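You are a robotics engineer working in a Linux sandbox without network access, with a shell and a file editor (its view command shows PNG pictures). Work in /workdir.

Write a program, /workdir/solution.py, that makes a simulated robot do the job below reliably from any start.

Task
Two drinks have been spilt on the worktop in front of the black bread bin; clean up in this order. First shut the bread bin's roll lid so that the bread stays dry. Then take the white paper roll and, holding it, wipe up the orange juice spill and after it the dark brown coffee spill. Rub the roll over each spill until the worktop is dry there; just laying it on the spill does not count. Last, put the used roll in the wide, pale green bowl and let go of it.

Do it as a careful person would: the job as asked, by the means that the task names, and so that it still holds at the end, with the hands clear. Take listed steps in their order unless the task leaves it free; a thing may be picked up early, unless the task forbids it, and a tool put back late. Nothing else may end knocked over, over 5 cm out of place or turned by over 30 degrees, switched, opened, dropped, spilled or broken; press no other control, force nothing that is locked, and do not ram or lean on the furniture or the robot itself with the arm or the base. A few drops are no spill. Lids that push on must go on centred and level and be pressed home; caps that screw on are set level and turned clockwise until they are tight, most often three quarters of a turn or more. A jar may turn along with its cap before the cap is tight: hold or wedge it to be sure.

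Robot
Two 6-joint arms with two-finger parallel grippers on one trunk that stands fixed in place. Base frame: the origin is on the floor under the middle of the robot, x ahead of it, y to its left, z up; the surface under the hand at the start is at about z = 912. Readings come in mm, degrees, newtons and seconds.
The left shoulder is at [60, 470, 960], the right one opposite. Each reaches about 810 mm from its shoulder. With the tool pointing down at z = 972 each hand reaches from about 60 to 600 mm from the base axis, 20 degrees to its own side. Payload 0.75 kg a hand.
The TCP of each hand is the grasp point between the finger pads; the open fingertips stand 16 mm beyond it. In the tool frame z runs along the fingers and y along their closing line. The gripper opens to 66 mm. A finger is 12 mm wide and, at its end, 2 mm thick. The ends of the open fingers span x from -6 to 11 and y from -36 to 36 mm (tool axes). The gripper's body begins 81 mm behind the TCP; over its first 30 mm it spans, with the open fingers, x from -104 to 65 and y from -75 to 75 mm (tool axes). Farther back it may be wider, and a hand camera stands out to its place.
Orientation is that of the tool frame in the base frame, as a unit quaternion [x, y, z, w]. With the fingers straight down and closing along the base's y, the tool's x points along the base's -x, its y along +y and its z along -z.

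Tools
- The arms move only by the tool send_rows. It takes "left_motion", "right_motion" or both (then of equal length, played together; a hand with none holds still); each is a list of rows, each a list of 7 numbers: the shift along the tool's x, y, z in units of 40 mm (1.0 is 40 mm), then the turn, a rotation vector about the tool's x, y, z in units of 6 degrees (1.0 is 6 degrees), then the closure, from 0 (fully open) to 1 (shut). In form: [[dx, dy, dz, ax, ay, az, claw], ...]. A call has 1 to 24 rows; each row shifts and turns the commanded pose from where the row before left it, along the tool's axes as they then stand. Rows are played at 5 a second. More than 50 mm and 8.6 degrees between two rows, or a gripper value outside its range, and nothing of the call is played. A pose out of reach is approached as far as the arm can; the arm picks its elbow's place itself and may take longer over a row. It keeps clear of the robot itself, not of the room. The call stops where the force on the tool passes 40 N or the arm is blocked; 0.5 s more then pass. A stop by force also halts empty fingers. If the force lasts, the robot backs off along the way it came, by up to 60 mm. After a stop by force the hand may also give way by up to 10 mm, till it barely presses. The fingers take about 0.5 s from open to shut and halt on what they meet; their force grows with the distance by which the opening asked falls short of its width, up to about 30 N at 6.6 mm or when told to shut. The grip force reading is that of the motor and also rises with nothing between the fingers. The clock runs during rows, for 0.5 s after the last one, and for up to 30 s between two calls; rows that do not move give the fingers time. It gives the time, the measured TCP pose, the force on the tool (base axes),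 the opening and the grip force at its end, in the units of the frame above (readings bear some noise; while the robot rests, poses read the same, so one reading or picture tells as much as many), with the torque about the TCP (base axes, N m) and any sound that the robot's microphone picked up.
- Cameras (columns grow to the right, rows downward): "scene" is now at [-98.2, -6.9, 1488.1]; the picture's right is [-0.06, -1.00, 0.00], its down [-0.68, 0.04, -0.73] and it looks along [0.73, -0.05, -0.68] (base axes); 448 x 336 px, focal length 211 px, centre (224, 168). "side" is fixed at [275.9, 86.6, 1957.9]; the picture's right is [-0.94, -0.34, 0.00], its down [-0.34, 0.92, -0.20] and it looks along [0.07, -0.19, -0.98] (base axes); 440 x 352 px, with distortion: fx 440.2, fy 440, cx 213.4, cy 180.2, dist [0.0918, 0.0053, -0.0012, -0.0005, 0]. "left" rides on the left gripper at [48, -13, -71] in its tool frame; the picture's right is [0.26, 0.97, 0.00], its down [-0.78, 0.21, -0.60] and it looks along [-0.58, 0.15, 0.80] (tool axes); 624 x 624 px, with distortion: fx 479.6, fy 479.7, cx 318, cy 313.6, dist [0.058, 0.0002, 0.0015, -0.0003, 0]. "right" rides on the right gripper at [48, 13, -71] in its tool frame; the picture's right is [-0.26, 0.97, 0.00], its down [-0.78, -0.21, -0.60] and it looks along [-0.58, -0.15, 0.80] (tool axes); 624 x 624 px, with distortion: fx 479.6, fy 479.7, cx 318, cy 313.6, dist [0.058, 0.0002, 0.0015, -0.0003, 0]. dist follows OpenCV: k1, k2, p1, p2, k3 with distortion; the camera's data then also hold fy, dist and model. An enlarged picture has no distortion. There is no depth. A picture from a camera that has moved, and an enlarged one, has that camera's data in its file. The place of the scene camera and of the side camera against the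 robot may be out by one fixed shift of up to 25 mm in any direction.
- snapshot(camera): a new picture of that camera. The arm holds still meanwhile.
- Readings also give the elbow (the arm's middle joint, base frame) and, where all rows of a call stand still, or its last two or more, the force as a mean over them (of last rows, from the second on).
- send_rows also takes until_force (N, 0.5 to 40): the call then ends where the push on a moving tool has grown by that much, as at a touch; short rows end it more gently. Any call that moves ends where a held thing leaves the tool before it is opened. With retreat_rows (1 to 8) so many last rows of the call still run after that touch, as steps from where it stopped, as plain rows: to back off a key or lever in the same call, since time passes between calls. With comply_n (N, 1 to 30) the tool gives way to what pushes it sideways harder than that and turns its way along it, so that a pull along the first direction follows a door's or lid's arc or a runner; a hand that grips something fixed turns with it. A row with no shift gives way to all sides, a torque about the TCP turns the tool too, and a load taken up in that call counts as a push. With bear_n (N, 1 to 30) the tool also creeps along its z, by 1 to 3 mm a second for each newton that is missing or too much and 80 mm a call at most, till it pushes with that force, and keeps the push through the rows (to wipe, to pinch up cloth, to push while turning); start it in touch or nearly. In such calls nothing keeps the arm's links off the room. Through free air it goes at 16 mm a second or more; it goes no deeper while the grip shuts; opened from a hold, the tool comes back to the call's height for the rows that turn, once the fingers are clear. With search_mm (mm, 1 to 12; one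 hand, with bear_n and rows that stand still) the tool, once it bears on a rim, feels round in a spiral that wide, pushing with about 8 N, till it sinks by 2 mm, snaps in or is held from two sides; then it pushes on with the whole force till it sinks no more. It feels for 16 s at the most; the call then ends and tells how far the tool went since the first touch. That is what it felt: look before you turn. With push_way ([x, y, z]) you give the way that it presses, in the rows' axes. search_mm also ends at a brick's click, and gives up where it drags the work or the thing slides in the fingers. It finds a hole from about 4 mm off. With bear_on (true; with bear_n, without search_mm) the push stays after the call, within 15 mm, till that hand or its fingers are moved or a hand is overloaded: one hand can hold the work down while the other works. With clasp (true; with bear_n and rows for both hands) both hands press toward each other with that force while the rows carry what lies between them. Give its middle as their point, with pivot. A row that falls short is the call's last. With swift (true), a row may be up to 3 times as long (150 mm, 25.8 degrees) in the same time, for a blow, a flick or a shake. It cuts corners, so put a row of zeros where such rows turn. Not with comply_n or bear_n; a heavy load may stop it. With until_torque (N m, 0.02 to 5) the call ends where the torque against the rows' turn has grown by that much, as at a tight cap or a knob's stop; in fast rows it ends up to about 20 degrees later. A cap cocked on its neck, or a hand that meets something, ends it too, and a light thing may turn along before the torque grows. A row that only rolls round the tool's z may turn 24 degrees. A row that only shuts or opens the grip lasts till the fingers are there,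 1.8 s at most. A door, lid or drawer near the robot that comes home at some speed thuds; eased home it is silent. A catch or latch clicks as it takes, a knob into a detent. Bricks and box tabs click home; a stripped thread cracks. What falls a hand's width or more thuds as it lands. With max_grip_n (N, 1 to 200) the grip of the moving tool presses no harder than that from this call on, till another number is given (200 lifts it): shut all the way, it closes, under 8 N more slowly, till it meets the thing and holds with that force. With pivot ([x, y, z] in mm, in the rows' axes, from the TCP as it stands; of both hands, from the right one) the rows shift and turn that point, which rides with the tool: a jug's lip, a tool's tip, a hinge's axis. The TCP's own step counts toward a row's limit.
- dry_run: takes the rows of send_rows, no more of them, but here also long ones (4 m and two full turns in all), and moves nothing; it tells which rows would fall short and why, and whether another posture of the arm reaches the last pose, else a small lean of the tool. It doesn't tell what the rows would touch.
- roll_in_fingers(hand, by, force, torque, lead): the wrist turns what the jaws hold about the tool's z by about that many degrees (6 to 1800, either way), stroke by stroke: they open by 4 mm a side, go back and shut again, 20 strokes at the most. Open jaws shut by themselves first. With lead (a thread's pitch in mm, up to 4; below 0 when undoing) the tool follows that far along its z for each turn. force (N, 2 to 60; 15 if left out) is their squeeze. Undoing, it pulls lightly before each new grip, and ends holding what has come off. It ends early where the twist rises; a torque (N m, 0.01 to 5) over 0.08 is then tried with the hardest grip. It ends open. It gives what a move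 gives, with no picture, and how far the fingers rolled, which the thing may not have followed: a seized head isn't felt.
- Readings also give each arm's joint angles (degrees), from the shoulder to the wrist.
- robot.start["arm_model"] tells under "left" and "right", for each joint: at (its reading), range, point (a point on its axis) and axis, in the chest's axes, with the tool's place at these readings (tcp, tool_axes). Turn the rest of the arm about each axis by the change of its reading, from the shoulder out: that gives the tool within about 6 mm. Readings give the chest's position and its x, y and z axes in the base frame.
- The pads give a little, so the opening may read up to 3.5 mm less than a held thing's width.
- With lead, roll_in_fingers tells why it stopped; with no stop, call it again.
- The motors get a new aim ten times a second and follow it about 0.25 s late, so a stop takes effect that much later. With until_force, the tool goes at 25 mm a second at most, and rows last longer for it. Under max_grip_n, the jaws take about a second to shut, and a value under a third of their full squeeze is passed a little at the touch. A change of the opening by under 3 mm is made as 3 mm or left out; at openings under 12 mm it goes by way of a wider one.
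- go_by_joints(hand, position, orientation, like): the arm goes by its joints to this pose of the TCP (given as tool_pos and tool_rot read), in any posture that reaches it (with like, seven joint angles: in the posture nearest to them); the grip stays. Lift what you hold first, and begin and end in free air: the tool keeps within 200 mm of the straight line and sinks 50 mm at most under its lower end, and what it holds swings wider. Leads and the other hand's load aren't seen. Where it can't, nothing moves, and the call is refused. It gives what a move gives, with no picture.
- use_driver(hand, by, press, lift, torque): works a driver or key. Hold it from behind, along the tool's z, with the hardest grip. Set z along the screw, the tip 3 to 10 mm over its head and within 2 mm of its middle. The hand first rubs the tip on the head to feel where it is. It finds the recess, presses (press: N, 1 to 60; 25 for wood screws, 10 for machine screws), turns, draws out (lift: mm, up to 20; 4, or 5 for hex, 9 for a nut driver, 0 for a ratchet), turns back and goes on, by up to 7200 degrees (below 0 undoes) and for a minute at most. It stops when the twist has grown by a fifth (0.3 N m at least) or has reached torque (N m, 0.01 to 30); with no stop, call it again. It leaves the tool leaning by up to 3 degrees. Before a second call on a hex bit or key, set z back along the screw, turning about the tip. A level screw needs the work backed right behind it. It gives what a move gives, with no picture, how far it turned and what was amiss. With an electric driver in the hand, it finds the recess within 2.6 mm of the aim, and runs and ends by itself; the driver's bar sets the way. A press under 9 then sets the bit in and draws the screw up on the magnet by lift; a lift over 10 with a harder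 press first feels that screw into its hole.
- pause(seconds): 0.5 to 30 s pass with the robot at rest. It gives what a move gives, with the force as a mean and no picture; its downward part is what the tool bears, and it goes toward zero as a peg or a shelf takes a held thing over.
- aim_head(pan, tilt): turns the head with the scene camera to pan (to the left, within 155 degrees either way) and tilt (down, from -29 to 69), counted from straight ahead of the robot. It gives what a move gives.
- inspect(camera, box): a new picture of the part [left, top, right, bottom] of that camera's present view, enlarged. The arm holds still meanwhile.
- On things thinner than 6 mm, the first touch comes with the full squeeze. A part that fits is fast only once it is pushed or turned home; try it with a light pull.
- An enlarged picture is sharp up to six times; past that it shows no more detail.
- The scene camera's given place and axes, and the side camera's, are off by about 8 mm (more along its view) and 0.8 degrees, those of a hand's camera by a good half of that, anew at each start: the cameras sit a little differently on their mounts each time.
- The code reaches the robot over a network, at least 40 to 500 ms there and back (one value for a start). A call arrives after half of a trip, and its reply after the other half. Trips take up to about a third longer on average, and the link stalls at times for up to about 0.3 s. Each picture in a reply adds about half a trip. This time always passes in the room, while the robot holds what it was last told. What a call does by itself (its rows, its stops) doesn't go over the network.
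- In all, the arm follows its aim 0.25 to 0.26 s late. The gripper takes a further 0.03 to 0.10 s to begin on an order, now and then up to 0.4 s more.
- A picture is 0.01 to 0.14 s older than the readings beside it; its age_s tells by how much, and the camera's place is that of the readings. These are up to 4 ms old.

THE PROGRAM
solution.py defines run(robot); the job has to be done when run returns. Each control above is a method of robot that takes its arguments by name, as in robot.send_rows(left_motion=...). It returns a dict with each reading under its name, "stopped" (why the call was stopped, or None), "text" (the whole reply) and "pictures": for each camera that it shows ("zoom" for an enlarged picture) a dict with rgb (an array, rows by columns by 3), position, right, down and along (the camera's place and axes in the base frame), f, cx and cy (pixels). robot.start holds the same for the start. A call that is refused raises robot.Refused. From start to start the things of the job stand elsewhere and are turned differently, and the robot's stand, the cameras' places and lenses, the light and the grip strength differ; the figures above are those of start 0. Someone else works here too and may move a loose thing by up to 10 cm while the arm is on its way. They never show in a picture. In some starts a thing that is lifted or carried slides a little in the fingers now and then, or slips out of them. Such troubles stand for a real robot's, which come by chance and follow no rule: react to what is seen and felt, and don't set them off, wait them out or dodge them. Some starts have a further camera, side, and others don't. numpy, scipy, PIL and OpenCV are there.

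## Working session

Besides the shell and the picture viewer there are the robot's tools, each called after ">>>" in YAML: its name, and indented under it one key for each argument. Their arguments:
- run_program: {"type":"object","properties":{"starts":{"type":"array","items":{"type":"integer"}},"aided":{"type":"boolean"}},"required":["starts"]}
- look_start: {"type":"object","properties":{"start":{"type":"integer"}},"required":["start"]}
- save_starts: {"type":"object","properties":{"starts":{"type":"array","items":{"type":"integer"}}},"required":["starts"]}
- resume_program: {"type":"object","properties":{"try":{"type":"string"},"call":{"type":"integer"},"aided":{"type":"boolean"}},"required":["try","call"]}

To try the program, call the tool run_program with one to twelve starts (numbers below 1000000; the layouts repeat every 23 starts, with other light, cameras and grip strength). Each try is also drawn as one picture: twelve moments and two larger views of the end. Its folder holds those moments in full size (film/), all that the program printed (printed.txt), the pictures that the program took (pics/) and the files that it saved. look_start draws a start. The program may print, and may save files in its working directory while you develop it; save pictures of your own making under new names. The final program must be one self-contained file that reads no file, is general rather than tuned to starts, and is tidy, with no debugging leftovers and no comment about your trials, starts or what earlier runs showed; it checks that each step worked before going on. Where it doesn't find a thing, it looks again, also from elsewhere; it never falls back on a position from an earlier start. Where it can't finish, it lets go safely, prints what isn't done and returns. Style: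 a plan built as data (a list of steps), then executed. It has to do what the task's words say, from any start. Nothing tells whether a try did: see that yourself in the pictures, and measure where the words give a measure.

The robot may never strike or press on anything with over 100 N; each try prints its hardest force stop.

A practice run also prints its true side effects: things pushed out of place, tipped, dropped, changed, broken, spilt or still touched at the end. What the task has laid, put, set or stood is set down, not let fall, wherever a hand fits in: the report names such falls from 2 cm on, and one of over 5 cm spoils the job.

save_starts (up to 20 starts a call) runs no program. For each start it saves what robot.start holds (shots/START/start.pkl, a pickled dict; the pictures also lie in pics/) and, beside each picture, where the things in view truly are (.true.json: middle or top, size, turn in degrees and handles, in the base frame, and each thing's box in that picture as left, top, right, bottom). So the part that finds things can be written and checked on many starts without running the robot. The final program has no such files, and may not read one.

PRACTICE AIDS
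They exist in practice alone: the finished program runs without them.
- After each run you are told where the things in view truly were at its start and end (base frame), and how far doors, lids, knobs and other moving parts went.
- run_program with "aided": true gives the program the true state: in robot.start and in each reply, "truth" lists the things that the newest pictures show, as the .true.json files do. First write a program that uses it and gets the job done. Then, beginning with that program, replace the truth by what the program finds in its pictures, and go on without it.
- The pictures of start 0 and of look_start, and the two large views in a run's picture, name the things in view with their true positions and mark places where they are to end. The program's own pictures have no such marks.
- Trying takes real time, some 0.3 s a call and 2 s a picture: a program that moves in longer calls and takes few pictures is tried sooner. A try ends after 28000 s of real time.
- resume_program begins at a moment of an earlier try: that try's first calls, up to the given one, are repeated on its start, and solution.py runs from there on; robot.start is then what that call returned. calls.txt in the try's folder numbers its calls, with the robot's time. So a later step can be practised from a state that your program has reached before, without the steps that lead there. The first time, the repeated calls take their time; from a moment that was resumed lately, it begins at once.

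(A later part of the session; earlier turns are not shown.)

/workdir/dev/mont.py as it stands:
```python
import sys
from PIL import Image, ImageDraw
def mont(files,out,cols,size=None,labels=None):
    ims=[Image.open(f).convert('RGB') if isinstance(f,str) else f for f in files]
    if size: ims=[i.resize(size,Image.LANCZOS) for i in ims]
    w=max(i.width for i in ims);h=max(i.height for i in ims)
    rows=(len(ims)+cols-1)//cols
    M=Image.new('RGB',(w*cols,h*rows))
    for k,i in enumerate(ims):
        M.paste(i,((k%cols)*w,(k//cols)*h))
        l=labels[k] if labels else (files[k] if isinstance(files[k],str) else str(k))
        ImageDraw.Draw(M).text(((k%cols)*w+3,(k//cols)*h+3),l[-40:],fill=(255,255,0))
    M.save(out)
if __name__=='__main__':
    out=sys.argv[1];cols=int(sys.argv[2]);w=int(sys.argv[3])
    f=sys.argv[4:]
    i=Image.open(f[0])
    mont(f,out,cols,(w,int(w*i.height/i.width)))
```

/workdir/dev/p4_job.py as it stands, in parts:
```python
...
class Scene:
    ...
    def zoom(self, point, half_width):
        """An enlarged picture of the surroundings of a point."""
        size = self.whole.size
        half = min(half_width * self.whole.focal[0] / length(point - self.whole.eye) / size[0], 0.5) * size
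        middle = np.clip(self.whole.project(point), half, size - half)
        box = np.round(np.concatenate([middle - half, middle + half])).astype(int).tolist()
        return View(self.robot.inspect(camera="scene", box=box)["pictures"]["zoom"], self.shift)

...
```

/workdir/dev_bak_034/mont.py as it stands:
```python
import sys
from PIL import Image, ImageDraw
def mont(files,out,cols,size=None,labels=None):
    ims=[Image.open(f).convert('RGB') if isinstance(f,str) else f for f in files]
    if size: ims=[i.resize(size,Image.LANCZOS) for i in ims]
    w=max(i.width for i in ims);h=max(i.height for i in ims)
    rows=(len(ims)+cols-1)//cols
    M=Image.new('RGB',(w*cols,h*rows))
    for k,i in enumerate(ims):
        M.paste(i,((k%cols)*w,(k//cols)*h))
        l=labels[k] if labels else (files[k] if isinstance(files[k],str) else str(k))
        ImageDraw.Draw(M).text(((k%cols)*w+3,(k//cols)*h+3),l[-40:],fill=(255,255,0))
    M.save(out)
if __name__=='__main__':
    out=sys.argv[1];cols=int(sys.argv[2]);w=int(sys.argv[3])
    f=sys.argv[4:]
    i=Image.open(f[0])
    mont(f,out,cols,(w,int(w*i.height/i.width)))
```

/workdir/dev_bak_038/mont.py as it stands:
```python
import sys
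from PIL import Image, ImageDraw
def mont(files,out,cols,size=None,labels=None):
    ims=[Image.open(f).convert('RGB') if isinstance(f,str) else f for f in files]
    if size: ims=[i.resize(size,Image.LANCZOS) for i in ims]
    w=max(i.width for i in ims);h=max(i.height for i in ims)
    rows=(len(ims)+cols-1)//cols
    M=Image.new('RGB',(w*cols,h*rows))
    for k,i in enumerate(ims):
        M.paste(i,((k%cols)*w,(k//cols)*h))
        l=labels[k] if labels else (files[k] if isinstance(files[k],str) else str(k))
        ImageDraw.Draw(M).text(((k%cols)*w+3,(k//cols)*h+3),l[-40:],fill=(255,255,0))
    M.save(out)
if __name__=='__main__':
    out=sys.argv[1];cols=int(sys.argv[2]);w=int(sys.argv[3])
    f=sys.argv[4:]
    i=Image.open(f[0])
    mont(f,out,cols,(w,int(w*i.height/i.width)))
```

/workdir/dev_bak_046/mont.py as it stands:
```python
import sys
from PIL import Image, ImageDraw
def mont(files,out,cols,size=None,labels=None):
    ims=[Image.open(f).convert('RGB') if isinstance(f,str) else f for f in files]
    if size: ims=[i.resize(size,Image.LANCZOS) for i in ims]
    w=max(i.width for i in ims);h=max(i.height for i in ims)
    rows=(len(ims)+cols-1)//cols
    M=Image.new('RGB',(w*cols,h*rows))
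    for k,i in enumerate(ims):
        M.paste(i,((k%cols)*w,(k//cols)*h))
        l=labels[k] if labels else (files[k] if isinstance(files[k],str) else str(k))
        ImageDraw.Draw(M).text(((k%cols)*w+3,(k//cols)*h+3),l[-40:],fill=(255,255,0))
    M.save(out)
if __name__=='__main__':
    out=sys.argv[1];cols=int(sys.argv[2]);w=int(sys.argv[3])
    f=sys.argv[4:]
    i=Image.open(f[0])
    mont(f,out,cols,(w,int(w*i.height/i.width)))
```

>>> run_program:
  starts: [170,171,172,173,174,175,176,177,178,179,180,181]

```text
start 170: the program ran to its end; ended at 382 s after 150 calls; force stops 0; side effects: none; picture: runs/048_start170/film.png
truly, at the start (base frame, mm): bread bin roll middle [822.0, -175.0, 1076.0], turned to 48.0 degrees (shut 0.0, open 68.0); toilet roll middle [419.0, 32.0, 962.0], turned 92.0 degrees; pasta bowl4 top [390.0, -173.0, 919.0], turned 97.0 degrees; checked tea towel middle [418.0, 390.0, 982.0], its own corners [[427.0, 264.0, 931.0], [443.0, 476.0, 920.0], [399.0, 515.0, 969.0], [411.0, 284.0, 941.0]], 25% lying open; pasta bowl middle [390.0, -173.0, 935.0], turned 97.0 degrees; food tub middle [535.0, 463.0, 978.0], turned 0.0 degrees; food tub middle [535.0, 465.0, 961.0], turned 0.0 degrees; glass middle [588.0, 303.0, 978.0], turned 0.0 degrees; washing machine power button middle [299.0, -289.0, 776.0], slid to -0.0 (shut 0.0, open 2.0); dish rack middle [627.0, 395.0, 976.0], turned 0.0 degrees; washing machine start button middle [299.0, -344.0, 776.0], slid to -0.0 (shut 0.0, open 2.0); washing machine program dial middle [291.0, -66.0, 776.0], turned to -0.0 degrees (shut 0.0, open 315.0); mixing bowl middle [700.0, 467.0, 983.0], turned 0.0 degrees
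truly, at the end (base frame, mm): bread bin roll middle [728.0, -168.0, 1037.0], turned to -0.0 degrees (shut 0.0, open 68.0); toilet roll middle [379.0, -153.0, 969.0], turned 33.0 degrees; pasta bowl4 top [378.0, -154.0, 919.0], turned 97.0 degrees; checked tea towel middle [418.0, 390.0, 982.0], its own corners [[427.0, 264.0, 931.0], [443.0, 476.0, 920.0], [399.0, 515.0, 969.0], [411.0, 284.0, 941.0]], 25% lying open; food tub middle [535.0, 463.0, 978.0], turned 0.0 degrees; food tub middle [535.0, 465.0, 961.0], turned 0.0 degrees; glass middle [588.0, 303.0, 978.0], turned 0.0 degrees; oven function knob middle [318.0, -550.0, 788.0], turned to 0.0 degrees (shut 0.0, open 270.0); pasta bowl middle [378.0, -154.0, 935.0], turned 97.0 degrees; dish rack middle [627.0, 395.0, 976.0], turned 0.0 degrees; mixing bowl middle [700.0, 467.0, 983.0], turned 0.0 degrees
truly, parts that move: bread bin roll turns from 0 (shut) to 68 (open) degrees: 48 at the start, -0 to 48 on the way, -0 at the end; washing machine power button slides from 0 (shut) to 2 (open) mm: -0 at the start, -0 to -0 on the way, -0 at the end; washing machine start button slides from 0 (shut) to 2 (open) mm: -0 at the start, -0 to -0 on the way, -0 at the end; washing machine program dial turns from 0 (shut) to 315 (open) degrees: -0 at the start, -0 to -0 on the way, -0 at the end; oven function knob turns from 0 (shut) to 270 (open) degrees: 0 at the start, 0 to 0 on the way, 0 at the end; oven temperature knob turns from 0 (shut) to 260 (open) degrees: 0 at the start, 0 to 0 on the way, 0 at the end; left wall socket switch turns from -7 (shut) to 7 (open) degrees: 7 at the start, 7 to 7 on the way, 7 at the end; right wall socket switch turns from -7 (shut) to 7 (open) degrees: 7 at the start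, 7 to 7 on the way, 7 at the end
Done.

start 171: the program ran to its end; ended at 390 s after 151 calls; force stops 0; side effects: none; picture: runs/048_start171/film.png
truly, at the start (base frame, mm): bread bin roll middle [822.0, -175.0, 1076.0], turned to 48.0 degrees (shut 0.0, open 68.0); toilet roll middle [403.0, 39.0, 962.0], turned 38.0 degrees; pasta bowl4 top [390.0, -170.0, 919.0], turned 0.0 degrees; checked tea towel middle [418.0, 390.0, 982.0], its own corners [[427.0, 264.0, 931.0], [443.0, 476.0, 920.0], [399.0, 515.0, 969.0], [411.0, 284.0, 941.0]], 25% lying open; pasta bowl middle [390.0, -170.0, 935.0], turned 0.0 degrees; food tub middle [535.0, 463.0, 978.0], turned 0.0 degrees; food tub middle [535.0, 465.0, 961.0], turned 0.0 degrees; glass middle [588.0, 303.0, 978.0], turned 0.0 degrees; washing machine power button middle [299.0, -289.0, 776.0], slid to -0.0 (shut 0.0, open 2.0); dish rack middle [627.0, 395.0, 976.0], turned 0.0 degrees; washing machine start button middle [299.0, -344.0, 776.0], slid to -0.0 (shut 0.0, open 2.0); washing machine program dial middle [291.0, -66.0, 776.0], turned to -0.0 degrees (shut 0.0, open 315.0); mixing bowl middle [700.0, 467.0, 983.0], turned 0.0 degrees
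truly, at the end (base frame, mm): bread bin roll middle [724.0, -172.0, 1037.0], turned to -0.0 degrees (shut 0.0, open 68.0); toilet roll middle [377.0, -158.0, 969.0], turned 3.0 degrees; pasta bowl4 top [382.0, -160.0, 919.0], turned 0.0 degrees; checked tea towel middle [418.0, 390.0, 982.0], its own corners [[427.0, 264.0, 931.0], [443.0, 476.0, 920.0], [399.0, 515.0, 969.0], [411.0, 284.0, 941.0]], 25% lying open; food tub middle [535.0, 463.0, 978.0], turned 0.0 degrees; food tub middle [535.0, 465.0, 961.0], turned 0.0 degrees; glass middle [588.0, 303.0, 978.0], turned 0.0 degrees; oven function knob middle [318.0, -550.0, 788.0], turned to 0.0 degrees (shut 0.0, open 270.0); pasta bowl middle [382.0, -160.0, 935.0], turned 0.0 degrees; dish rack middle [627.0, 395.0, 976.0], turned 0.0 degrees; mixing bowl middle [700.0, 467.0, 983.0], turned 0.0 degrees
truly, parts that move: bread bin roll turns from 0 (shut) to 68 (open) degrees: 48 at the start, -0 to 48 on the way, -0 at the end; washing machine power button slides from 0 (shut) to 2 (open) mm: -0 at the start, -0 to -0 on the way, -0 at the end; washing machine start button slides from 0 (shut) to 2 (open) mm: -0 at the start, -0 to -0 on the way, -0 at the end; washing machine program dial turns from 0 (shut) to 315 (open) degrees: -0 at the start, -0 to -0 on the way, -0 at the end; oven function knob turns from 0 (shut) to 270 (open) degrees: 0 at the start, 0 to 0 on the way, 0 at the end; oven temperature knob turns from 0 (shut) to 260 (open) degrees: 0 at the start, 0 to 0 on the way, 0 at the end; left wall socket switch turns from -7 (shut) to 7 (open) degrees: 7 at the start, 7 to 7 on the way, 7 at the end; right wall socket switch turns from -7 (shut) to 7 (open) degrees: 7 at the start, 7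 to 7 on the way, 7 at the end
Done.

start 172: the program ran to its end; ended at 364 s after 147 calls; force stops 0; side effects: none; picture: runs/048_start172/film.png
truly, at the start (base frame, mm): bread bin roll middle [822.0, -175.0, 1076.0], turned to 48.0 degrees (shut 0.0, open 68.0); toilet roll middle [404.0, 39.0, 962.0], turned -9.0 degrees; pasta bowl4 top [390.0, -170.0, 919.0], turned 0.0 degrees; checked tea towel middle [418.0, 390.0, 982.0], its own corners [[427.0, 264.0, 931.0], [443.0, 476.0, 920.0], [399.0, 515.0, 969.0], [411.0, 284.0, 941.0]], 25% lying open; pasta bowl middle [390.0, -170.0, 935.0], turned 0.0 degrees; food tub middle [535.0, 463.0, 978.0], turned 0.0 degrees; food tub middle [535.0, 465.0, 961.0], turned 0.0 degrees; glass middle [588.0, 303.0, 978.0], turned 0.0 degrees; dish rack middle [627.0, 395.0, 976.0], turned 0.0 degrees; washing machine power button middle [299.0, -289.0, 776.0], slid to -0.0 (shut 0.0, open 2.0); washing machine program dial middle [291.0, -66.0, 776.0], turned to -0.0 degrees (shut 0.0, open 315.0); washing machine start button middle [299.0, -344.0, 776.0], slid to -0.0 (shut 0.0, open 2.0); mixing bowl middle [700.0, 467.0, 983.0], turned 0.0 degrees
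truly, at the end (base frame, mm): bread bin roll middle [729.0, -170.0, 1037.0], turned to -0.0 degrees (shut 0.0, open 68.0); toilet roll middle [375.0, -151.0, 969.0], turned -26.0 degrees; pasta bowl4 top [379.0, -154.0, 919.0], turned 2.0 degrees; checked tea towel middle [418.0, 390.0, 982.0], its own corners [[427.0, 264.0, 931.0], [443.0, 476.0, 920.0], [399.0, 515.0, 969.0], [411.0, 284.0, 941.0]], 25% lying open; food tub middle [535.0, 463.0, 978.0], turned 0.0 degrees; food tub middle [535.0, 465.0, 961.0], turned 0.0 degrees; glass middle [588.0, 303.0, 978.0], turned 0.0 degrees; oven function knob middle [318.0, -550.0, 788.0], turned to 0.0 degrees (shut 0.0, open 270.0); pasta bowl middle [379.0, -154.0, 935.0], turned 2.0 degrees; dish rack middle [627.0, 395.0, 976.0], turned 0.0 degrees; mixing bowl middle [700.0, 467.0, 983.0], turned 0.0 degrees
truly, parts that move: bread bin roll turns from 0 (shut) to 68 (open) degrees: 48 at the start, -0 to 48 on the way, -0 at the end; washing machine power button slides from 0 (shut) to 2 (open) mm: -0 at the start, -0 to -0 on the way, -0 at the end; washing machine program dial turns from 0 (shut) to 315 (open) degrees: -0 at the start, -0 to -0 on the way, -0 at the end; washing machine start button slides from 0 (shut) to 2 (open) mm: -0 at the start, -0 to -0 on the way, -0 at the end; oven function knob turns from 0 (shut) to 270 (open) degrees: 0 at the start, 0 to 0 on the way, 0 at the end; oven temperature knob turns from 0 (shut) to 260 (open) degrees: 0 at the start, 0 to 0 on the way, 0 at the end; left wall socket switch turns from -7 (shut) to 7 (open) degrees: 7 at the start, 7 to 7 on the way, 7 at the end; right wall socket switch turns from -7 (shut) to 7 (open) degrees: 7 at the start,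 7 to 7 on the way, 7 at the end
Done.

start 173: the program ran to its end; ended at 376 s after 152 calls; force stops 0; side effects: none; picture: runs/048_start173/film.png
truly, at the start (base frame, mm): bread bin roll middle [772.0, -175.0, 1076.0], turned to 48.0 degrees (shut 0.0, open 68.0); toilet roll middle [375.0, 40.0, 962.0], turned -73.0 degrees; pasta bowl4 top [340.0, -170.0, 919.0], turned 0.0 degrees; checked tea towel middle [368.0, 390.0, 982.0], its own corners [[377.0, 264.0, 931.0], [393.0, 476.0, 920.0], [349.0, 515.0, 969.0], [361.0, 284.0, 941.0]], 25% lying open; pasta bowl middle [340.0, -170.0, 935.0], turned 0.0 degrees; food tub middle [485.0, 463.0, 978.0], turned 0.0 degrees; food tub middle [485.0, 465.0, 961.0], turned 0.0 degrees; glass middle [538.0, 303.0, 978.0], turned 0.0 degrees; dish rack middle [577.0, 395.0, 976.0], turned 0.0 degrees; mixing bowl middle [650.0, 467.0, 983.0], turned 0.0 degrees; dish brush middle [677.0, 645.0, 1030.0], turned 1.0 degrees; washing machine power button middle [249.0, -289.0, 776.0], slid to -0.0 (shut 0.0, open 2.0); washing machine start button middle [249.0, -344.0, 776.0], slid to -0.0 (shut 0.0, open 2.0); bowl middle [650.0, 322.0, 964.0], turned 0.0 degrees; washing machine program dial middle [241.0, -66.0, 776.0], turned to -0.0 degrees (shut 0.0, open 315.0)
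truly, at the end (base frame, mm): bread bin roll middle [677.0, -171.0, 1037.0], turned to -0.0 degrees (shut 0.0, open 68.0); toilet roll middle [337.0, -150.0, 972.0], turned -117.0 degrees; pasta bowl4 top [330.0, -157.0, 919.0], turned 0.0 degrees; checked tea towel middle [368.0, 390.0, 982.0], its own corners [[377.0, 264.0, 931.0], [393.0, 476.0, 920.0], [349.0, 515.0, 969.0], [361.0, 284.0, 941.0]], 25% lying open; food tub middle [485.0, 463.0, 978.0], turned 0.0 degrees; food tub middle [485.0, 465.0, 961.0], turned 0.0 degrees; glass middle [538.0, 303.0, 978.0], turned 0.0 degrees; dish rack middle [577.0, 395.0, 976.0], turned 0.0 degrees; mixing bowl middle [650.0, 467.0, 983.0], turned 0.0 degrees; pasta bowl middle [330.0, -157.0, 935.0], turned 0.0 degrees; oven function knob middle [268.0, -550.0, 788.0], turned to 0.0 degrees (shut 0.0, open 270.0); dish brush middle [677.0, 645.0, 1030.0], turned 1.0 degrees; large frying pan middle [592.0, -530.0, 954.0], turned 154.0 degrees; bowl middle [650.0, 322.0, 964.0], turned 0.0 degrees
truly, parts that move: bread bin roll turns from 0 (shut) to 68 (open) degrees: 48 at the start, -0 to 48 on the way, -0 at the end; washing machine power button slides from 0 (shut) to 2 (open) mm: -0 at the start, -0 to -0 on the way, -0 at the end; washing machine start button slides from 0 (shut) to 2 (open) mm: -0 at the start, -0 to -0 on the way, -0 at the end; washing machine program dial turns from 0 (shut) to 315 (open) degrees: -0 at the start, -0 to -0 on the way, -0 at the end; oven function knob turns from 0 (shut) to 270 (open) degrees: 0 at the start, 0 to 0 on the way, 0 at the end; oven temperature knob turns from 0 (shut) to 260 (open) degrees: 0 at the start, 0 to 0 on the way, 0 at the end; right wall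 socket switch turns from -7 (shut) to 7 (open) degrees: 7 at the start, 7 to 7 on the way, 7 at the end; left wall socket switch turns from -7 (shut) to 7 (open) degrees: 7 at the start, 7 to 7 on the way, 7 at the end
Done.

start 174: the program ran to its end; ended at 434 s after 168 calls; force stops 1, the hardest at 40 N; side effects: none; picture: runs/048_start174/film.png
truly, at the start (base frame, mm): bread bin roll middle [822.0, -175.0, 1076.0], turned to 48.0 degrees (shut 0.0, open 68.0); toilet roll middle [415.0, 44.0, 962.0], turned -92.0 degrees; pasta bowl4 top [390.0, -170.0, 919.0], turned 0.0 degrees; checked tea towel middle [418.0, 390.0, 982.0], its own corners [[427.0, 264.0, 931.0], [443.0, 476.0, 920.0], [399.0, 515.0, 969.0], [411.0, 284.0, 941.0]], 25% lying open; pasta bowl middle [390.0, -170.0, 935.0], turned 0.0 degrees; food tub middle [535.0, 463.0, 978.0], turned 0.0 degrees; food tub middle [535.0, 465.0, 961.0], turned 0.0 degrees; glass middle [588.0, 303.0, 978.0], turned 0.0 degrees; washing machine power button middle [299.0, -289.0, 776.0], slid to -0.0 (shut 0.0, open 2.0); dish rack middle [627.0, 395.0, 976.0], turned 0.0 degrees; washing machine start button middle [299.0, -344.0, 776.0], slid to -0.0 (shut 0.0, open 2.0); washing machine program dial middle [291.0, -66.0, 776.0], turned to -0.0 degrees (shut 0.0, open 315.0); mixing bowl middle [700.0, 467.0, 983.0], turned 0.0 degrees
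truly, at the end (base frame, mm): bread bin roll middle [729.0, -170.0, 1037.0], turned to -0.0 degrees (shut 0.0, open 68.0); toilet roll middle [374.0, -157.0, 969.0], turned -103.0 degrees; pasta bowl4 top [379.0, -158.0, 919.0], turned -3.0 degrees; checked tea towel middle [418.0, 390.0, 982.0], its own corners [[427.0, 264.0, 931.0], [443.0, 476.0, 920.0], [399.0, 515.0, 969.0], [411.0, 284.0, 941.0]], 25% lying open; food tub middle [535.0, 463.0, 978.0], turned 0.0 degrees; food tub middle [535.0, 465.0, 961.0], turned 0.0 degrees; glass middle [588.0, 303.0, 978.0], turned 0.0 degrees; oven function knob middle [318.0, -550.0, 788.0], turned to 0.0 degrees (shut 0.0, open 270.0); pasta bowl middle [379.0, -158.0, 935.0], turned -3.0 degrees; dish rack middle [627.0, 395.0, 976.0], turned 0.0 degrees; mixing bowl middle [700.0, 467.0, 983.0], turned 0.0 degrees
truly, parts that move: bread bin roll turns from 0 (shut) to 68 (open) degrees: 48 at the start, -0 to 48 on the way, -0 at the end; washing machine power button slides from 0 (shut) to 2 (open) mm: -0 at the start, -0 to -0 on the way, -0 at the end; washing machine start button slides from 0 (shut) to 2 (open) mm: -0 at the start, -0 to -0 on the way, -0 at the end; washing machine program dial turns from 0 (shut) to 315 (open) degrees: -0 at the start, -0 to -0 on the way, -0 at the end; oven function knob turns from 0 (shut) to 270 (open) degrees: 0 at the start, 0 to 0 on the way, 0 at the end; oven temperature knob turns from 0 (shut) to 260 (open) degrees: 0 at the start, 0 to 0 on the way, 0 at the end; left wall socket switch turns from -7 (shut) to 7 (open) degrees: 7 at the start, 7 to 7 on the way, 7 at the end; right wall socket switch turns from -7 (shut) to 7 (open) degrees: 7 at the start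, 7 to 7 on the way, 7 at the end
wipe up the coffee: stopped: stopped in row 13 (right hand): the force on the tool passed its limit at 40 N (the readings are from after the stop); the commanded pose is now the measured one
Done.

start 175: the program ran to its end; ended at 417 s after 159 calls; force stops 0; side effects: none; picture: runs/048_start175/film.png
truly, at the start (base frame, mm): bread bin roll middle [822.0, -175.0, 1076.0], turned to 48.0 degrees (shut 0.0, open 68.0); toilet roll middle [382.0, 80.0, 962.0], turned -7.0 degrees; pasta bowl4 top [390.0, -170.0, 919.0], turned 0.0 degrees; checked tea towel middle [418.0, 390.0, 982.0], its own corners [[427.0, 264.0, 931.0], [443.0, 476.0, 920.0], [399.0, 515.0, 969.0], [411.0, 284.0, 941.0]], 25% lying open; pasta bowl middle [390.0, -170.0, 935.0], turned 0.0 degrees; food tub middle [535.0, 463.0, 978.0], turned 0.0 degrees; food tub middle [535.0, 465.0, 961.0], turned 0.0 degrees; glass middle [588.0, 303.0, 978.0], turned 0.0 degrees; dish rack middle [627.0, 395.0, 976.0], turned 0.0 degrees; washing machine power button middle [299.0, -289.0, 776.0], slid to -0.0 (shut 0.0, open 2.0); washing machine program dial middle [291.0, -66.0, 776.0], turned to -0.0 degrees (shut 0.0, open 315.0); washing machine start button middle [299.0, -344.0, 776.0], slid to -0.0 (shut 0.0, open 2.0); mixing bowl middle [700.0, 467.0, 983.0], turned 0.0 degrees
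truly, at the end (base frame, mm): bread bin roll middle [728.0, -170.0, 1037.0], turned to -0.0 degrees (shut 0.0, open 68.0); toilet roll middle [368.0, -155.0, 972.0], turned -26.0 degrees; pasta bowl4 top [379.0, -154.0, 919.0], turned 2.0 degrees; checked tea towel middle [418.0, 390.0, 982.0], its own corners [[427.0, 264.0, 931.0], [443.0, 476.0, 920.0], [399.0, 515.0, 969.0], [411.0, 284.0, 941.0]], 25% lying open; food tub middle [535.0, 463.0, 978.0], turned 0.0 degrees; food tub middle [535.0, 465.0, 961.0], turned 0.0 degrees; glass middle [588.0, 303.0, 978.0], turned 0.0 degrees; oven function knob middle [318.0, -550.0, 788.0], turned to 0.0 degrees (shut 0.0, open 270.0); pasta bowl middle [379.0, -154.0, 935.0], turned 2.0 degrees; dish rack middle [627.0, 395.0, 976.0], turned 0.0 degrees; mixing bowl middle [700.0, 467.0, 983.0], turned 0.0 degrees
truly, parts that move: bread bin roll turns from 0 (shut) to 68 (open) degrees: 48 at the start, -0 to 48 on the way, -0 at the end; washing machine power button slides from 0 (shut) to 2 (open) mm: -0 at the start, -0 to -0 on the way, -0 at the end; washing machine program dial turns from 0 (shut) to 315 (open) degrees: -0 at the start, -0 to -0 on the way, -0 at the end; washing machine start button slides from 0 (shut) to 2 (open) mm: -0 at the start, -0 to -0 on the way, -0 at the end; oven function knob turns from 0 (shut) to 270 (open) degrees: 0 at the start, 0 to 0 on the way, 0 at the end; oven temperature knob turns from 0 (shut) to 260 (open) degrees: 0 at the start, 0 to 0 on the way, 0 at the end; left wall socket switch turns from -7 (shut) to 7 (open) degrees: 7 at the start, 7 to 7 on the way, 7 at the end; right wall socket switch turns from -7 (shut) to 7 (open) degrees: 7 at the start,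 7 to 7 on the way, 7 at the end
Done.

start 176: the program ran to its end; ended at 624 s after 266 calls; force stops 0; side effects: none; picture: runs/048_start176/film.png
truly, at the start (base frame, mm): bread bin roll middle [772.0, -175.0, 1076.0], turned to 48.0 degrees (shut 0.0, open 68.0); toilet roll middle [477.0, 29.0, 962.0], turned 103.0 degrees; pasta bowl4 top [340.0, -170.0, 919.0], turned 0.0 degrees; checked tea towel middle [368.0, 390.0, 982.0], its own corners [[377.0, 264.0, 931.0], [393.0, 476.0, 920.0], [349.0, 515.0, 969.0], [361.0, 284.0, 941.0]], 25% lying open; pasta bowl middle [340.0, -170.0, 935.0], turned 0.0 degrees; food tub middle [485.0, 463.0, 978.0], turned 0.0 degrees; food tub middle [485.0, 465.0, 961.0], turned 0.0 degrees; glass middle [538.0, 303.0, 978.0], turned 0.0 degrees; dish rack middle [577.0, 395.0, 976.0], turned 0.0 degrees; mixing bowl middle [650.0, 467.0, 983.0], turned 0.0 degrees; washing machine power button middle [249.0, -289.0, 776.0], slid to -0.0 (shut 0.0, open 2.0); dish brush middle [677.0, 645.0, 1030.0], turned 1.0 degrees; washing machine start button middle [249.0, -344.0, 776.0], slid to -0.0 (shut 0.0, open 2.0); bowl middle [650.0, 322.0, 964.0], turned 0.0 degrees; washing machine program dial middle [241.0, -66.0, 776.0], turned to -0.0 degrees (shut 0.0, open 315.0)
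truly, at the end (base frame, mm): bread bin roll middle [679.0, -170.0, 1037.0], turned to -0.0 degrees (shut 0.0, open 68.0); toilet roll middle [326.0, -151.0, 969.0], turned 38.0 degrees; pasta bowl4 top [324.0, -151.0, 919.0], turned 8.0 degrees; checked tea towel middle [368.0, 390.0, 982.0], its own corners [[377.0, 264.0, 931.0], [393.0, 476.0, 920.0], [349.0, 515.0, 969.0], [361.0, 284.0, 941.0]], 25% lying open; food tub middle [485.0, 463.0, 978.0], turned 0.0 degrees; food tub middle [485.0, 465.0, 961.0], turned 0.0 degrees; glass middle [538.0, 303.0, 978.0], turned 0.0 degrees; dish rack middle [577.0, 395.0, 976.0], turned 0.0 degrees; mixing bowl middle [650.0, 467.0, 983.0], turned 0.0 degrees; oven function knob middle [268.0, -550.0, 788.0], turned to 0.0 degrees (shut 0.0, open 270.0); pasta bowl middle [324.0, -151.0, 935.0], turned 8.0 degrees; dish brush middle [677.0, 645.0, 1030.0], turned 1.0 degrees; large frying pan middle [592.0, -530.0, 954.0], turned 154.0 degrees; bowl middle [650.0, 322.0, 964.0], turned 0.0 degrees
truly, parts that move: bread bin roll turns from 0 (shut) to 68 (open) degrees: 48 at the start, -0 to 48 on the way, -0 at the end; washing machine power button slides from 0 (shut) to 2 (open) mm: -0 at the start, -0 to -0 on the way, -0 at the end; washing machine start button slides from 0 (shut) to 2 (open) mm: -0 at the start, -0 to -0 on the way, -0 at the end; washing machine program dial turns from 0 (shut) to 315 (open) degrees: -0 at the start, -0 to -0 on the way, -0 at the end; oven function knob turns from 0 (shut) to 270 (open) degrees: 0 at the start, 0 to 0 on the way, 0 at the end; oven temperature knob turns from 0 (shut) to 260 (open) degrees: 0 at the start, 0 to 0 on the way, 0 at the end; left wall socket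 switch turns from -7 (shut) to 7 (open) degrees: 7 at the start, 7 to 7 on the way, 7 at the end; washing machine soap drawer slides from 0 (shut) to 200 (open) mm: 0 at the start, 0 to 0 on the way, 0 at the end
take the paper roll: the roll's core is not where it was
wipe up the juice: the roll had turned in the fingers
put the roll in the bowl: the roll slipped out
Done.

start 177: the program ran to its end; ended at 554 s after 229 calls; force stops 0; side effects: none; picture: runs/048_start177/film.png
truly, at the start (base frame, mm): bread bin roll middle [822.0, -175.0, 1076.0], turned to 48.0 degrees (shut 0.0, open 68.0); toilet roll middle [506.0, 14.0, 962.0], turned 111.0 degrees; pasta bowl4 top [396.0, -179.0, 919.0], turned -94.0 degrees; checked tea towel middle [418.0, 390.0, 982.0], its own corners [[427.0, 264.0, 931.0], [443.0, 476.0, 920.0], [399.0, 515.0, 969.0], [411.0, 284.0, 941.0]], 25% lying open; pasta bowl middle [396.0, -179.0, 935.0], turned -94.0 degrees; food tub middle [535.0, 463.0, 978.0], turned 0.0 degrees; food tub middle [535.0, 465.0, 961.0], turned 0.0 degrees; glass middle [588.0, 303.0, 978.0], turned 0.0 degrees; washing machine power button middle [299.0, -289.0, 776.0], slid to -0.0 (shut 0.0, open 2.0); dish rack middle [627.0, 395.0, 976.0], turned 0.0 degrees; washing machine start button middle [299.0, -344.0, 776.0], slid to -0.0 (shut 0.0, open 2.0); mixing bowl middle [700.0, 467.0, 983.0], turned 0.0 degrees; washing machine program dial middle [291.0, -66.0, 776.0], turned to -0.0 degrees (shut 0.0, open 315.0)
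truly, at the end (base frame, mm): bread bin roll middle [724.0, -172.0, 1037.0], turned to -0.0 degrees (shut 0.0, open 68.0); toilet roll middle [377.0, -153.0, 969.0], turned 95.0 degrees; pasta bowl4 top [380.0, -153.0, 919.0], turned -96.0 degrees; checked tea towel middle [418.0, 390.0, 982.0], its own corners [[427.0, 264.0, 931.0], [443.0, 476.0, 920.0], [399.0, 515.0, 969.0], [411.0, 284.0, 941.0]], 25% lying open; food tub middle [535.0, 463.0, 978.0], turned 0.0 degrees; food tub middle [535.0, 465.0, 961.0], turned 0.0 degrees; glass middle [588.0, 303.0, 978.0], turned 0.0 degrees; oven function knob middle [318.0, -550.0, 788.0], turned to 0.0 degrees (shut 0.0, open 270.0); pasta bowl middle [380.0, -153.0, 935.0], turned -96.0 degrees; dish rack middle [627.0, 395.0, 976.0], turned 0.0 degrees; mixing bowl middle [700.0, 467.0, 983.0], turned 0.0 degrees
truly, parts that move: bread bin roll turns from 0 (shut) to 68 (open) degrees: 48 at the start, -0 to 48 on the way, -0 at the end; washing machine power button slides from 0 (shut) to 2 (open) mm: -0 at the start, -0 to -0 on the way, -0 at the end; washing machine start button slides from 0 (shut) to 2 (open) mm: -0 at the start, -0 to -0 on the way, -0 at the end; washing machine program dial turns from 0 (shut) to 315 (open) degrees: -0 at the start, -0 to -0 on the way, -0 at the end; oven function knob turns from 0 (shut) to 270 (open) degrees: 0 at the start, 0 to 0 on the way, 0 at the end; oven temperature knob turns from 0 (shut) to 260 (open) degrees: 0 at the start, 0 to 0 on the way, 0 at the end; left wall socket switch turns from -7 (shut) to 7 (open) degrees: 7 at the start, 7 to 7 on the way, 7 at the end; right wall socket switch turns from -7 (shut) to 7 (open) degrees: 7 at the start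, 7 to 7 on the way, 7 at the end
wipe up the juice: the roll had turned in the fingers
wipe up the coffee: the roll had turned in the fingers
Done.

start 178: the program ran to its end; ended at 567 s after 188 calls; force stops 1, the hardest at 40 N; side effects: none; picture: runs/048_start178/film.png
truly, at the start (base frame, mm): bread bin roll middle [822.0, -175.0, 1076.0], turned to 48.0 degrees (shut 0.0, open 68.0); toilet roll middle [474.0, 48.0, 962.0], turned 3.0 degrees; pasta bowl4 top [390.0, -170.0, 919.0], turned 0.0 degrees; checked tea towel middle [418.0, 390.0, 982.0], its own corners [[427.0, 264.0, 931.0], [443.0, 476.0, 920.0], [399.0, 515.0, 969.0], [411.0, 284.0, 941.0]], 25% lying open; pasta bowl middle [390.0, -170.0, 935.0], turned 0.0 degrees; food tub middle [535.0, 463.0, 978.0], turned 0.0 degrees; food tub middle [535.0, 465.0, 961.0], turned 0.0 degrees; glass middle [588.0, 303.0, 978.0], turned 0.0 degrees; washing machine power button middle [299.0, -289.0, 776.0], slid to -0.0 (shut 0.0, open 2.0); dish rack middle [627.0, 395.0, 976.0], turned 0.0 degrees; washing machine start button middle [299.0, -344.0, 776.0], slid to -0.0 (shut 0.0, open 2.0); washing machine program dial middle [291.0, -66.0, 776.0], turned to -0.0 degrees (shut 0.0, open 315.0); mixing bowl middle [700.0, 467.0, 983.0], turned 0.0 degrees
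truly, at the end (base frame, mm): bread bin roll middle [727.0, -171.0, 1037.0], turned to -0.0 degrees (shut 0.0, open 68.0); toilet roll middle [370.0, -154.0, 972.0], turned -4.0 degrees; pasta bowl4 top [380.0, -156.0, 919.0], turned 1.0 degrees; checked tea towel middle [418.0, 390.0, 982.0], its own corners [[427.0, 264.0, 931.0], [443.0, 476.0, 920.0], [399.0, 515.0, 969.0], [411.0, 284.0, 941.0]], 25% lying open; food tub middle [535.0, 463.0, 978.0], turned 0.0 degrees; food tub middle [535.0, 465.0, 961.0], turned 0.0 degrees; glass middle [588.0, 303.0, 978.0], turned 0.0 degrees; oven function knob middle [318.0, -550.0, 788.0], turned to 0.0 degrees (shut 0.0, open 270.0); pasta bowl middle [380.0, -156.0, 935.0], turned 1.0 degrees; dish rack middle [627.0, 395.0, 976.0], turned 0.0 degrees; mixing bowl middle [700.0, 467.0, 983.0], turned 0.0 degrees
truly, parts that move: bread bin roll turns from 0 (shut) to 68 (open) degrees: 48 at the start, -0 to 48 on the way, -0 at the end; washing machine power button slides from 0 (shut) to 2 (open) mm: -0 at the start, -0 to -0 on the way, -0 at the end; washing machine start button slides from 0 (shut) to 2 (open) mm: -0 at the start, -0 to -0 on the way, -0 at the end; washing machine program dial turns from 0 (shut) to 315 (open) degrees: -0 at the start, -0 to -0 on the way, -0 at the end; oven function knob turns from 0 (shut) to 270 (open) degrees: 0 at the start, 0 to 0 on the way, 0 at the end; oven temperature knob turns from 0 (shut) to 260 (open) degrees: 0 at the start, 0 to 0 on the way, 0 at the end; left wall socket switch turns from -7 (shut) to 7 (open) degrees: 7 at the start, 7 to 7 on the way, 7 at the end; right wall socket switch turns from -7 (shut) to 7 (open) degrees: 7 at the start, 7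 to 7 on the way, 7 at the end
take the paper roll: the roll's core is not where it was
wipe up the juice: stopped: stopped in row 2 (right hand): the force on the tool passed its limit at 40 N (the readings are from after the stop); the commanded pose is now the measured one
Done.

start 179: the program ran to its end; ended at 529 s after 194 calls; force stops 0; side effects: none; picture: runs/048_start179/film.png
truly, at the start (base frame, mm): bread bin roll middle [772.0, -175.0, 1076.0], turned to 48.0 degrees (shut 0.0, open 68.0); toilet roll middle [394.0, 36.0, 962.0], turned 13.0 degrees; pasta bowl4 top [356.0, -175.0, 919.0], turned 9.0 degrees; checked tea towel middle [368.0, 390.0, 982.0], its own corners [[377.0, 264.0, 931.0], [393.0, 476.0, 920.0], [349.0, 515.0, 969.0], [361.0, 284.0, 941.0]], 25% lying open; pasta bowl middle [356.0, -175.0, 935.0], turned 9.0 degrees; food tub middle [485.0, 463.0, 978.0], turned 0.0 degrees; food tub middle [485.0, 465.0, 961.0], turned 0.0 degrees; glass middle [538.0, 303.0, 978.0], turned 0.0 degrees; dish rack middle [577.0, 395.0, 976.0], turned 0.0 degrees; mixing bowl middle [650.0, 467.0, 983.0], turned 0.0 degrees; dish brush middle [677.0, 645.0, 1030.0], turned 1.0 degrees; washing machine program dial middle [241.0, -66.0, 776.0], turned to -0.0 degrees (shut 0.0, open 315.0); bowl middle [650.0, 322.0, 964.0], turned 0.0 degrees; washing machine start button middle [249.0, -344.0, 776.0], slid to -0.0 (shut 0.0, open 2.0)
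truly, at the end (base frame, mm): bread bin roll middle [675.0, -172.0, 1037.0], turned to -0.0 degrees (shut 0.0, open 68.0); toilet roll middle [328.0, -150.0, 969.0], turned 7.0 degrees; pasta bowl4 top [334.0, -151.0, 919.0], turned 8.0 degrees; checked tea towel middle [368.0, 390.0, 982.0], its own corners [[377.0, 264.0, 931.0], [393.0, 476.0, 920.0], [349.0, 515.0, 969.0], [361.0, 284.0, 941.0]], 25% lying open; food tub middle [485.0, 463.0, 978.0], turned 0.0 degrees; food tub middle [485.0, 465.0, 961.0], turned 0.0 degrees; glass middle [538.0, 303.0, 978.0], turned 0.0 degrees; dish rack middle [577.0, 395.0, 976.0], turned 0.0 degrees; mixing bowl middle [650.0, 467.0, 983.0], turned 0.0 degrees; oven function knob middle [268.0, -550.0, 788.0], turned to 0.0 degrees (shut 0.0, open 270.0); pasta bowl middle [334.0, -151.0, 935.0], turned 8.0 degrees; dish brush middle [677.0, 645.0, 1030.0], turned 1.0 degrees; large frying pan middle [592.0, -530.0, 954.0], turned 154.0 degrees; bowl middle [650.0, 322.0, 964.0], turned 0.0 degrees
truly, parts that move: bread bin roll turns from 0 (shut) to 68 (open) degrees: 48 at the start, -0 to 48 on the way, -0 at the end; washing machine program dial turns from 0 (shut) to 315 (open) degrees: -0 at the start, -0 to -0 on the way, -0 at the end; washing machine start button slides from 0 (shut) to 2 (open) mm: -0 at the start, -0 to -0 on the way, -0 at the end; oven function knob turns from 0 (shut) to 270 (open) degrees: 0 at the start, 0 to 0 on the way, 0 at the end; oven temperature knob turns from 0 (shut) to 260 (open) degrees: 0 at the start, 0 to 0 on the way, 0 at the end; washing machine power button slides from 0 (shut) to 2 (open) mm: -0 at the start, -0 to -0 on the way, -0 at the end; left wall socket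 switch turns from -7 (shut) to 7 (open) degrees: 7 at the start, 7 to 7 on the way, 7 at the end; right wall socket switch turns from -7 (shut) to 7 (open) degrees: 7 at the start, 7 to 7 on the way, 7 at the end
Done.

start 180: the program ran to its end; ended at 391 s after 152 calls; force stops 0; side effects: none; picture: runs/048_start180/film.png
truly, at the start (base frame, mm): bread bin roll middle [822.0, -175.0, 1076.0], turned to 48.0 degrees (shut 0.0, open 68.0); toilet roll middle [504.0, 30.0, 962.0], turned -169.0 degrees; pasta bowl4 top [390.0, -170.0, 919.0], turned 0.0 degrees; checked tea towel middle [418.0, 390.0, 982.0], its own corners [[427.0, 264.0, 931.0], [443.0, 476.0, 920.0], [399.0, 515.0, 969.0], [411.0, 284.0, 941.0]], 25% lying open; pasta bowl middle [390.0, -170.0, 935.0], turned 0.0 degrees; food tub middle [535.0, 463.0, 978.0], turned 0.0 degrees; food tub middle [535.0, 465.0, 961.0], turned 0.0 degrees; glass middle [588.0, 303.0, 978.0], turned 0.0 degrees; washing machine power button middle [299.0, -289.0, 776.0], slid to -0.0 (shut 0.0, open 2.0); dish rack middle [627.0, 395.0, 976.0], turned 0.0 degrees; washing machine start button middle [299.0, -344.0, 776.0], slid to -0.0 (shut 0.0, open 2.0); washing machine program dial middle [291.0, -66.0, 776.0], turned to -0.0 degrees (shut 0.0, open 315.0); mixing bowl middle [700.0, 467.0, 983.0], turned 0.0 degrees
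truly, at the end (base frame, mm): bread bin roll middle [729.0, -170.0, 1037.0], turned to -0.0 degrees (shut 0.0, open 68.0); toilet roll middle [375.0, -158.0, 969.0], turned -177.0 degrees; pasta bowl4 top [380.0, -158.0, 919.0], turned -2.0 degrees; checked tea towel middle [418.0, 390.0, 982.0], its own corners [[427.0, 264.0, 931.0], [443.0, 476.0, 920.0], [399.0, 515.0, 969.0], [411.0, 284.0, 941.0]], 25% lying open; food tub middle [535.0, 463.0, 978.0], turned 0.0 degrees; food tub middle [535.0, 465.0, 961.0], turned 0.0 degrees; glass middle [588.0, 303.0, 978.0], turned 0.0 degrees; oven function knob middle [318.0, -550.0, 788.0], turned to 0.0 degrees (shut 0.0, open 270.0); pasta bowl middle [380.0, -158.0, 935.0], turned -2.0 degrees; dish rack middle [627.0, 395.0, 976.0], turned 0.0 degrees; mixing bowl middle [700.0, 467.0, 983.0], turned 0.0 degrees
truly, parts that move: bread bin roll turns from 0 (shut) to 68 (open) degrees: 48 at the start, -0 to 48.1 on the way, -0 at the end; washing machine power button slides from 0 (shut) to 2 (open) mm: -0 at the start, -0 to -0 on the way, -0 at the end; washing machine start button slides from 0 (shut) to 2 (open) mm: -0 at the start, -0 to -0 on the way, -0 at the end; washing machine program dial turns from 0 (shut) to 315 (open) degrees: -0 at the start, -0 to -0 on the way, -0 at the end; oven function knob turns from 0 (shut) to 270 (open) degrees: 0 at the start, 0 to 0 on the way, 0 at the end; oven temperature knob turns from 0 (shut) to 260 (open) degrees: 0 at the start, 0 to 0 on the way, 0 at the end; left wall socket switch turns from -7 (shut) to 7 (open) degrees: 7 at the start, 7 to 7 on the way, 7 at the end; washing machine soap drawer slides from 0 (shut) to 200 (open) mm: 0 at the start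, 0 to 0 on the way, 0 at the end
Done.

start 181: the program ran to its end; ended at 490 s after 170 calls; force stops 0; side effects: none; picture: runs/048_start181/film.png
truly, at the start (base frame, mm): bread bin roll middle [772.0, -175.0, 1076.0], turned to 48.0 degrees (shut 0.0, open 68.0); toilet roll middle [455.0, 27.0, 962.0], turned 175.0 degrees; pasta bowl4 top [340.0, -170.0, 919.0], turned 0.0 degrees; checked tea towel middle [368.0, 390.0, 982.0], its own corners [[377.0, 264.0, 931.0], [393.0, 476.0, 920.0], [349.0, 515.0, 969.0], [361.0, 284.0, 941.0]], 25% lying open; pasta bowl middle [340.0, -170.0, 935.0], turned 0.0 degrees; food tub middle [485.0, 463.0, 978.0], turned 0.0 degrees; food tub middle [485.0, 465.0, 961.0], turned 0.0 degrees; glass middle [538.0, 303.0, 978.0], turned 0.0 degrees; dish rack middle [577.0, 395.0, 976.0], turned 0.0 degrees; mixing bowl middle [650.0, 467.0, 983.0], turned 0.0 degrees; dish brush middle [677.0, 645.0, 1030.0], turned 1.0 degrees; washing machine program dial middle [241.0, -66.0, 776.0], turned to -0.0 degrees (shut 0.0, open 315.0); bowl middle [650.0, 322.0, 964.0], turned 0.0 degrees
truly, at the end (base frame, mm): bread bin roll middle [679.0, -170.0, 1037.0], turned to -0.0 degrees (shut 0.0, open 68.0); toilet roll middle [325.0, -150.0, 969.0], turned 152.0 degrees; pasta bowl4 top [324.0, -150.0, 919.0], turned 0.0 degrees; checked tea towel middle [368.0, 390.0, 982.0], its own corners [[377.0, 264.0, 931.0], [393.0, 476.0, 920.0], [349.0, 515.0, 969.0], [361.0, 284.0, 941.0]], 25% lying open; food tub middle [485.0, 463.0, 978.0], turned 0.0 degrees; food tub middle [485.0, 465.0, 961.0], turned 0.0 degrees; glass middle [538.0, 303.0, 978.0], turned 0.0 degrees; dish rack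 middle [577.0, 395.0, 976.0], turned 0.0 degrees; mixing bowl middle [650.0, 467.0, 983.0], turned 0.0 degrees; oven function knob middle [268.0, -550.0, 788.0], turned to 0.0 degrees (shut 0.0, open 270.0); pasta bowl middle [324.0, -150.0, 935.0], turned 0.0 degrees; dish brush middle [677.0, 645.0, 1030.0], turned 1.0 degrees; large frying pan middle [592.0, -530.0, 954.0], turned 154.0 degrees; bowl middle [650.0, 322.0, 964.0], turned 0.0 degrees
truly, parts that move: bread bin roll turns from 0 (shut) to 68 (open) degrees: 48 at the start, -0 to 48 on the way, -0 at the end; washing machine program dial turns from 0 (shut) to 315 (open) degrees: -0 at the start, -0 to -0 on the way, -0 at the end; oven function knob turns from 0 (shut) to 270 (open) degrees: 0 at the start, 0 to 0 on the way, 0 at the end; washing machine start button slides from 0 (shut) to 2 (open) mm: -0 at the start, -0 to -0 on the way, -0 at the end; washing machine power button slides from 0 (shut) to 2 (open) mm: -0 at the start, -0 to -0 on the way, -0 at the end; oven temperature knob turns from 0 (shut) to 260 (open) degrees: 0 at the start, 0 to 0 on the way, 0 at the end; left wall socket switch turns from -7 (shut) to 7 (open) degrees: 7 at the start, 7 to 7 on the way, 7 at the end; washing machine soap drawer slides from 0 (shut) to 200 (open) mm: 0 at the start, 0 to 0 on the way, 0 at the end
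Done.
```

```bash
cd /workdir; cat dev/t40.py; cd dev; python3 t40.py 048 | cut -c1-250; python3 - <<'EOF'
import sys,glob,os
from mont import mont; from PIL import Image
ims=[];lab=[]
for d in sorted(glob.glob('/workdir/runs/048_*')):
    z=sorted(glob.glob(d+'/pics/*zoom.png'),key=lambda f:int(os.path.basename(f).split('_')[0]))[-2]
    ims.append(Image.open(z).convert('RGB').resize((448,336))); lab.append(d.split('/')[-1])
mont(ims,'/workdir/dev/m1.png',4,labels=lab)
EOF
```

```text
from t25 import *
def go(d):
    r=Fake(d); s=Scene(r); s.survey(0,0)
    z=sorted(glob.glob(d+'/pics/*zoom.png')); out=[]
    for f in z[2:]:
        v=View(load(f),s.shift); s.zoom=lambda *a:v
        keep=s.front.copy(),s.inward.copy()
        try:
            s.find_bin_again(v)
            mid=s.axle()+s.lid_point(12 if out else 50,HANDLE_RADIUS); px=v.project(mid)
            if not 8<px[1]<v.size[1]-8: raise Trouble()
            along=at_height(s.along_bin(),0)
            sight=unit(fit_bar(v,mid,along,30,side=7,step=0.5).sum(0))
            ang=np.arange(0,85,.2); arc=s.axle()+s.lid_point(ang,HANDLE_RADIUS)-v.eye
            a=ang[abs(arc@np.cross(sight,along)).argmin()]
            wet,_=s.wet_and_dry(v); wet&=(s.bin_distance(CELLS)<14)&(abs((CELLS-s.front)@s.along_bin())<70)&s.open_top(2)
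            out.append((int(os.path.basename(f)[:3]),a,s.recess(),area(wet)))
        except Trouble: s.front,s.inward=keep
    return d[-3:]+' '+' '.join(f'{n}:{a:.1f}/{r:.0f}/{w:.0f}' for n,a,r,w in (out[1:] if os.environ.get("ALL") else out[1:2]+out[-8:]))
if __name__=='__main__':
    from multiprocessing import Pool
    ds=[d for p in sys.argv[1:] for d in sorted(glob.glob('/workdir/runs/%s*'%p))]
    print('\n'.join(Pool(6).map(go,ds)))
170 31:9.8/-3/1132 99:9.4/-2/1092 108:9.4/-2/1120 110:9.4/-2/1112 112:9.4/-2/1084 139:9.4/3/184 150:9.4/5/0 183:9.2/6/0 184:9.8/5/0
171 32:9.8/-2/1164 153:9.4/3/0 159:9.8/2/0 164:9.8/3/0 166:9.8/3/0 168:9.4/2/0 175:9.8/3/4 187:9.4/3/0 188:9.8/2/8
172 31:9.8/-2/1152 98:9.4/-1/1108 106:9.8/-1/1084 108:9.4/-1/1104 110:9.4/-1/1044 136:9.8/-0/144 147:9.8/7/0 181:9.4/8/0 182:9.8/7/0
173 29:9.8/-1/1204 98:9.8/-1/1172 107:9.8/-1/1188 110:9.4/-1/1180 112:9.4/-1/1156 138:9.8/-1/180 153:9.8/6/0 184:9.4/6/0 185:9.8/6/0
174 29:9.8/-3/1088 107:9.4/-1/1056 109:9.4/-2/1040 135:9.4/-2/176 146:9.8/-1/124 157:9.8/1/84 167:9.8/4/0 203:9.0/7/0 204:9.8/6/0
175 31:10.2/-2/1068 111:9.8/-1/984 113:9.8/-1/988 115:9.8/-1/968 142:9.8/-1/160 153:9.8/2/192 164:9.4/6/52 195:9.4/7/8 196:9.8/6/76
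176 31:10.2/-2/1140 216:10.2/-1/124 227:10.2/2/52 237:9.8/5/0 247:9.8/7/0 272:9.8/7/0 292:9.8/7/0 311:9.8/7/0 312:10.2/6/0
177 33:9.8/-2/1092 239:12.4/2/60 241:12.0/3/60 243:12.0/2/52 245:12.0/3/36 249:12.0/3/68 259:11.6/4/40 260:12.0/2/88 269:9.8/3/84
178 32:9.8/-3/1036 207:9.4/5/0 210:9.4/5/0 212:9.4/4/4 214:9.4/5/8 216:9.4/5/4 219:9.8/4/12 230:9.4/5/0 231:9.8/4/48
179 30:10.2/-2/1180 112:10.2/-1/1168 139:10.2/-2/248 158:10.2/-1/108 182:10.2/-1/112 192:10.2/1/116 202:9.8/4/16 233:9.8/4/0 234:10.2/3/40
180 31:10.2/-1/1052 102:10.2/-1/944 105:9.8/-1/960 107:9.8/-1/984 133:9.8/-1/112 144:9.8/2/120 155:10.2/7/0 187:9.8/7/0 188:9.8/7/12
181 31:10.2/-2/1144 108:9.8/-1/1132 135:9.8/-2/228 146:9.8/-1/104 157:9.8/1/80 167:9.8/4/0 178:9.8/7/0 208:9.4/7/0 209:9.8/6/0
```

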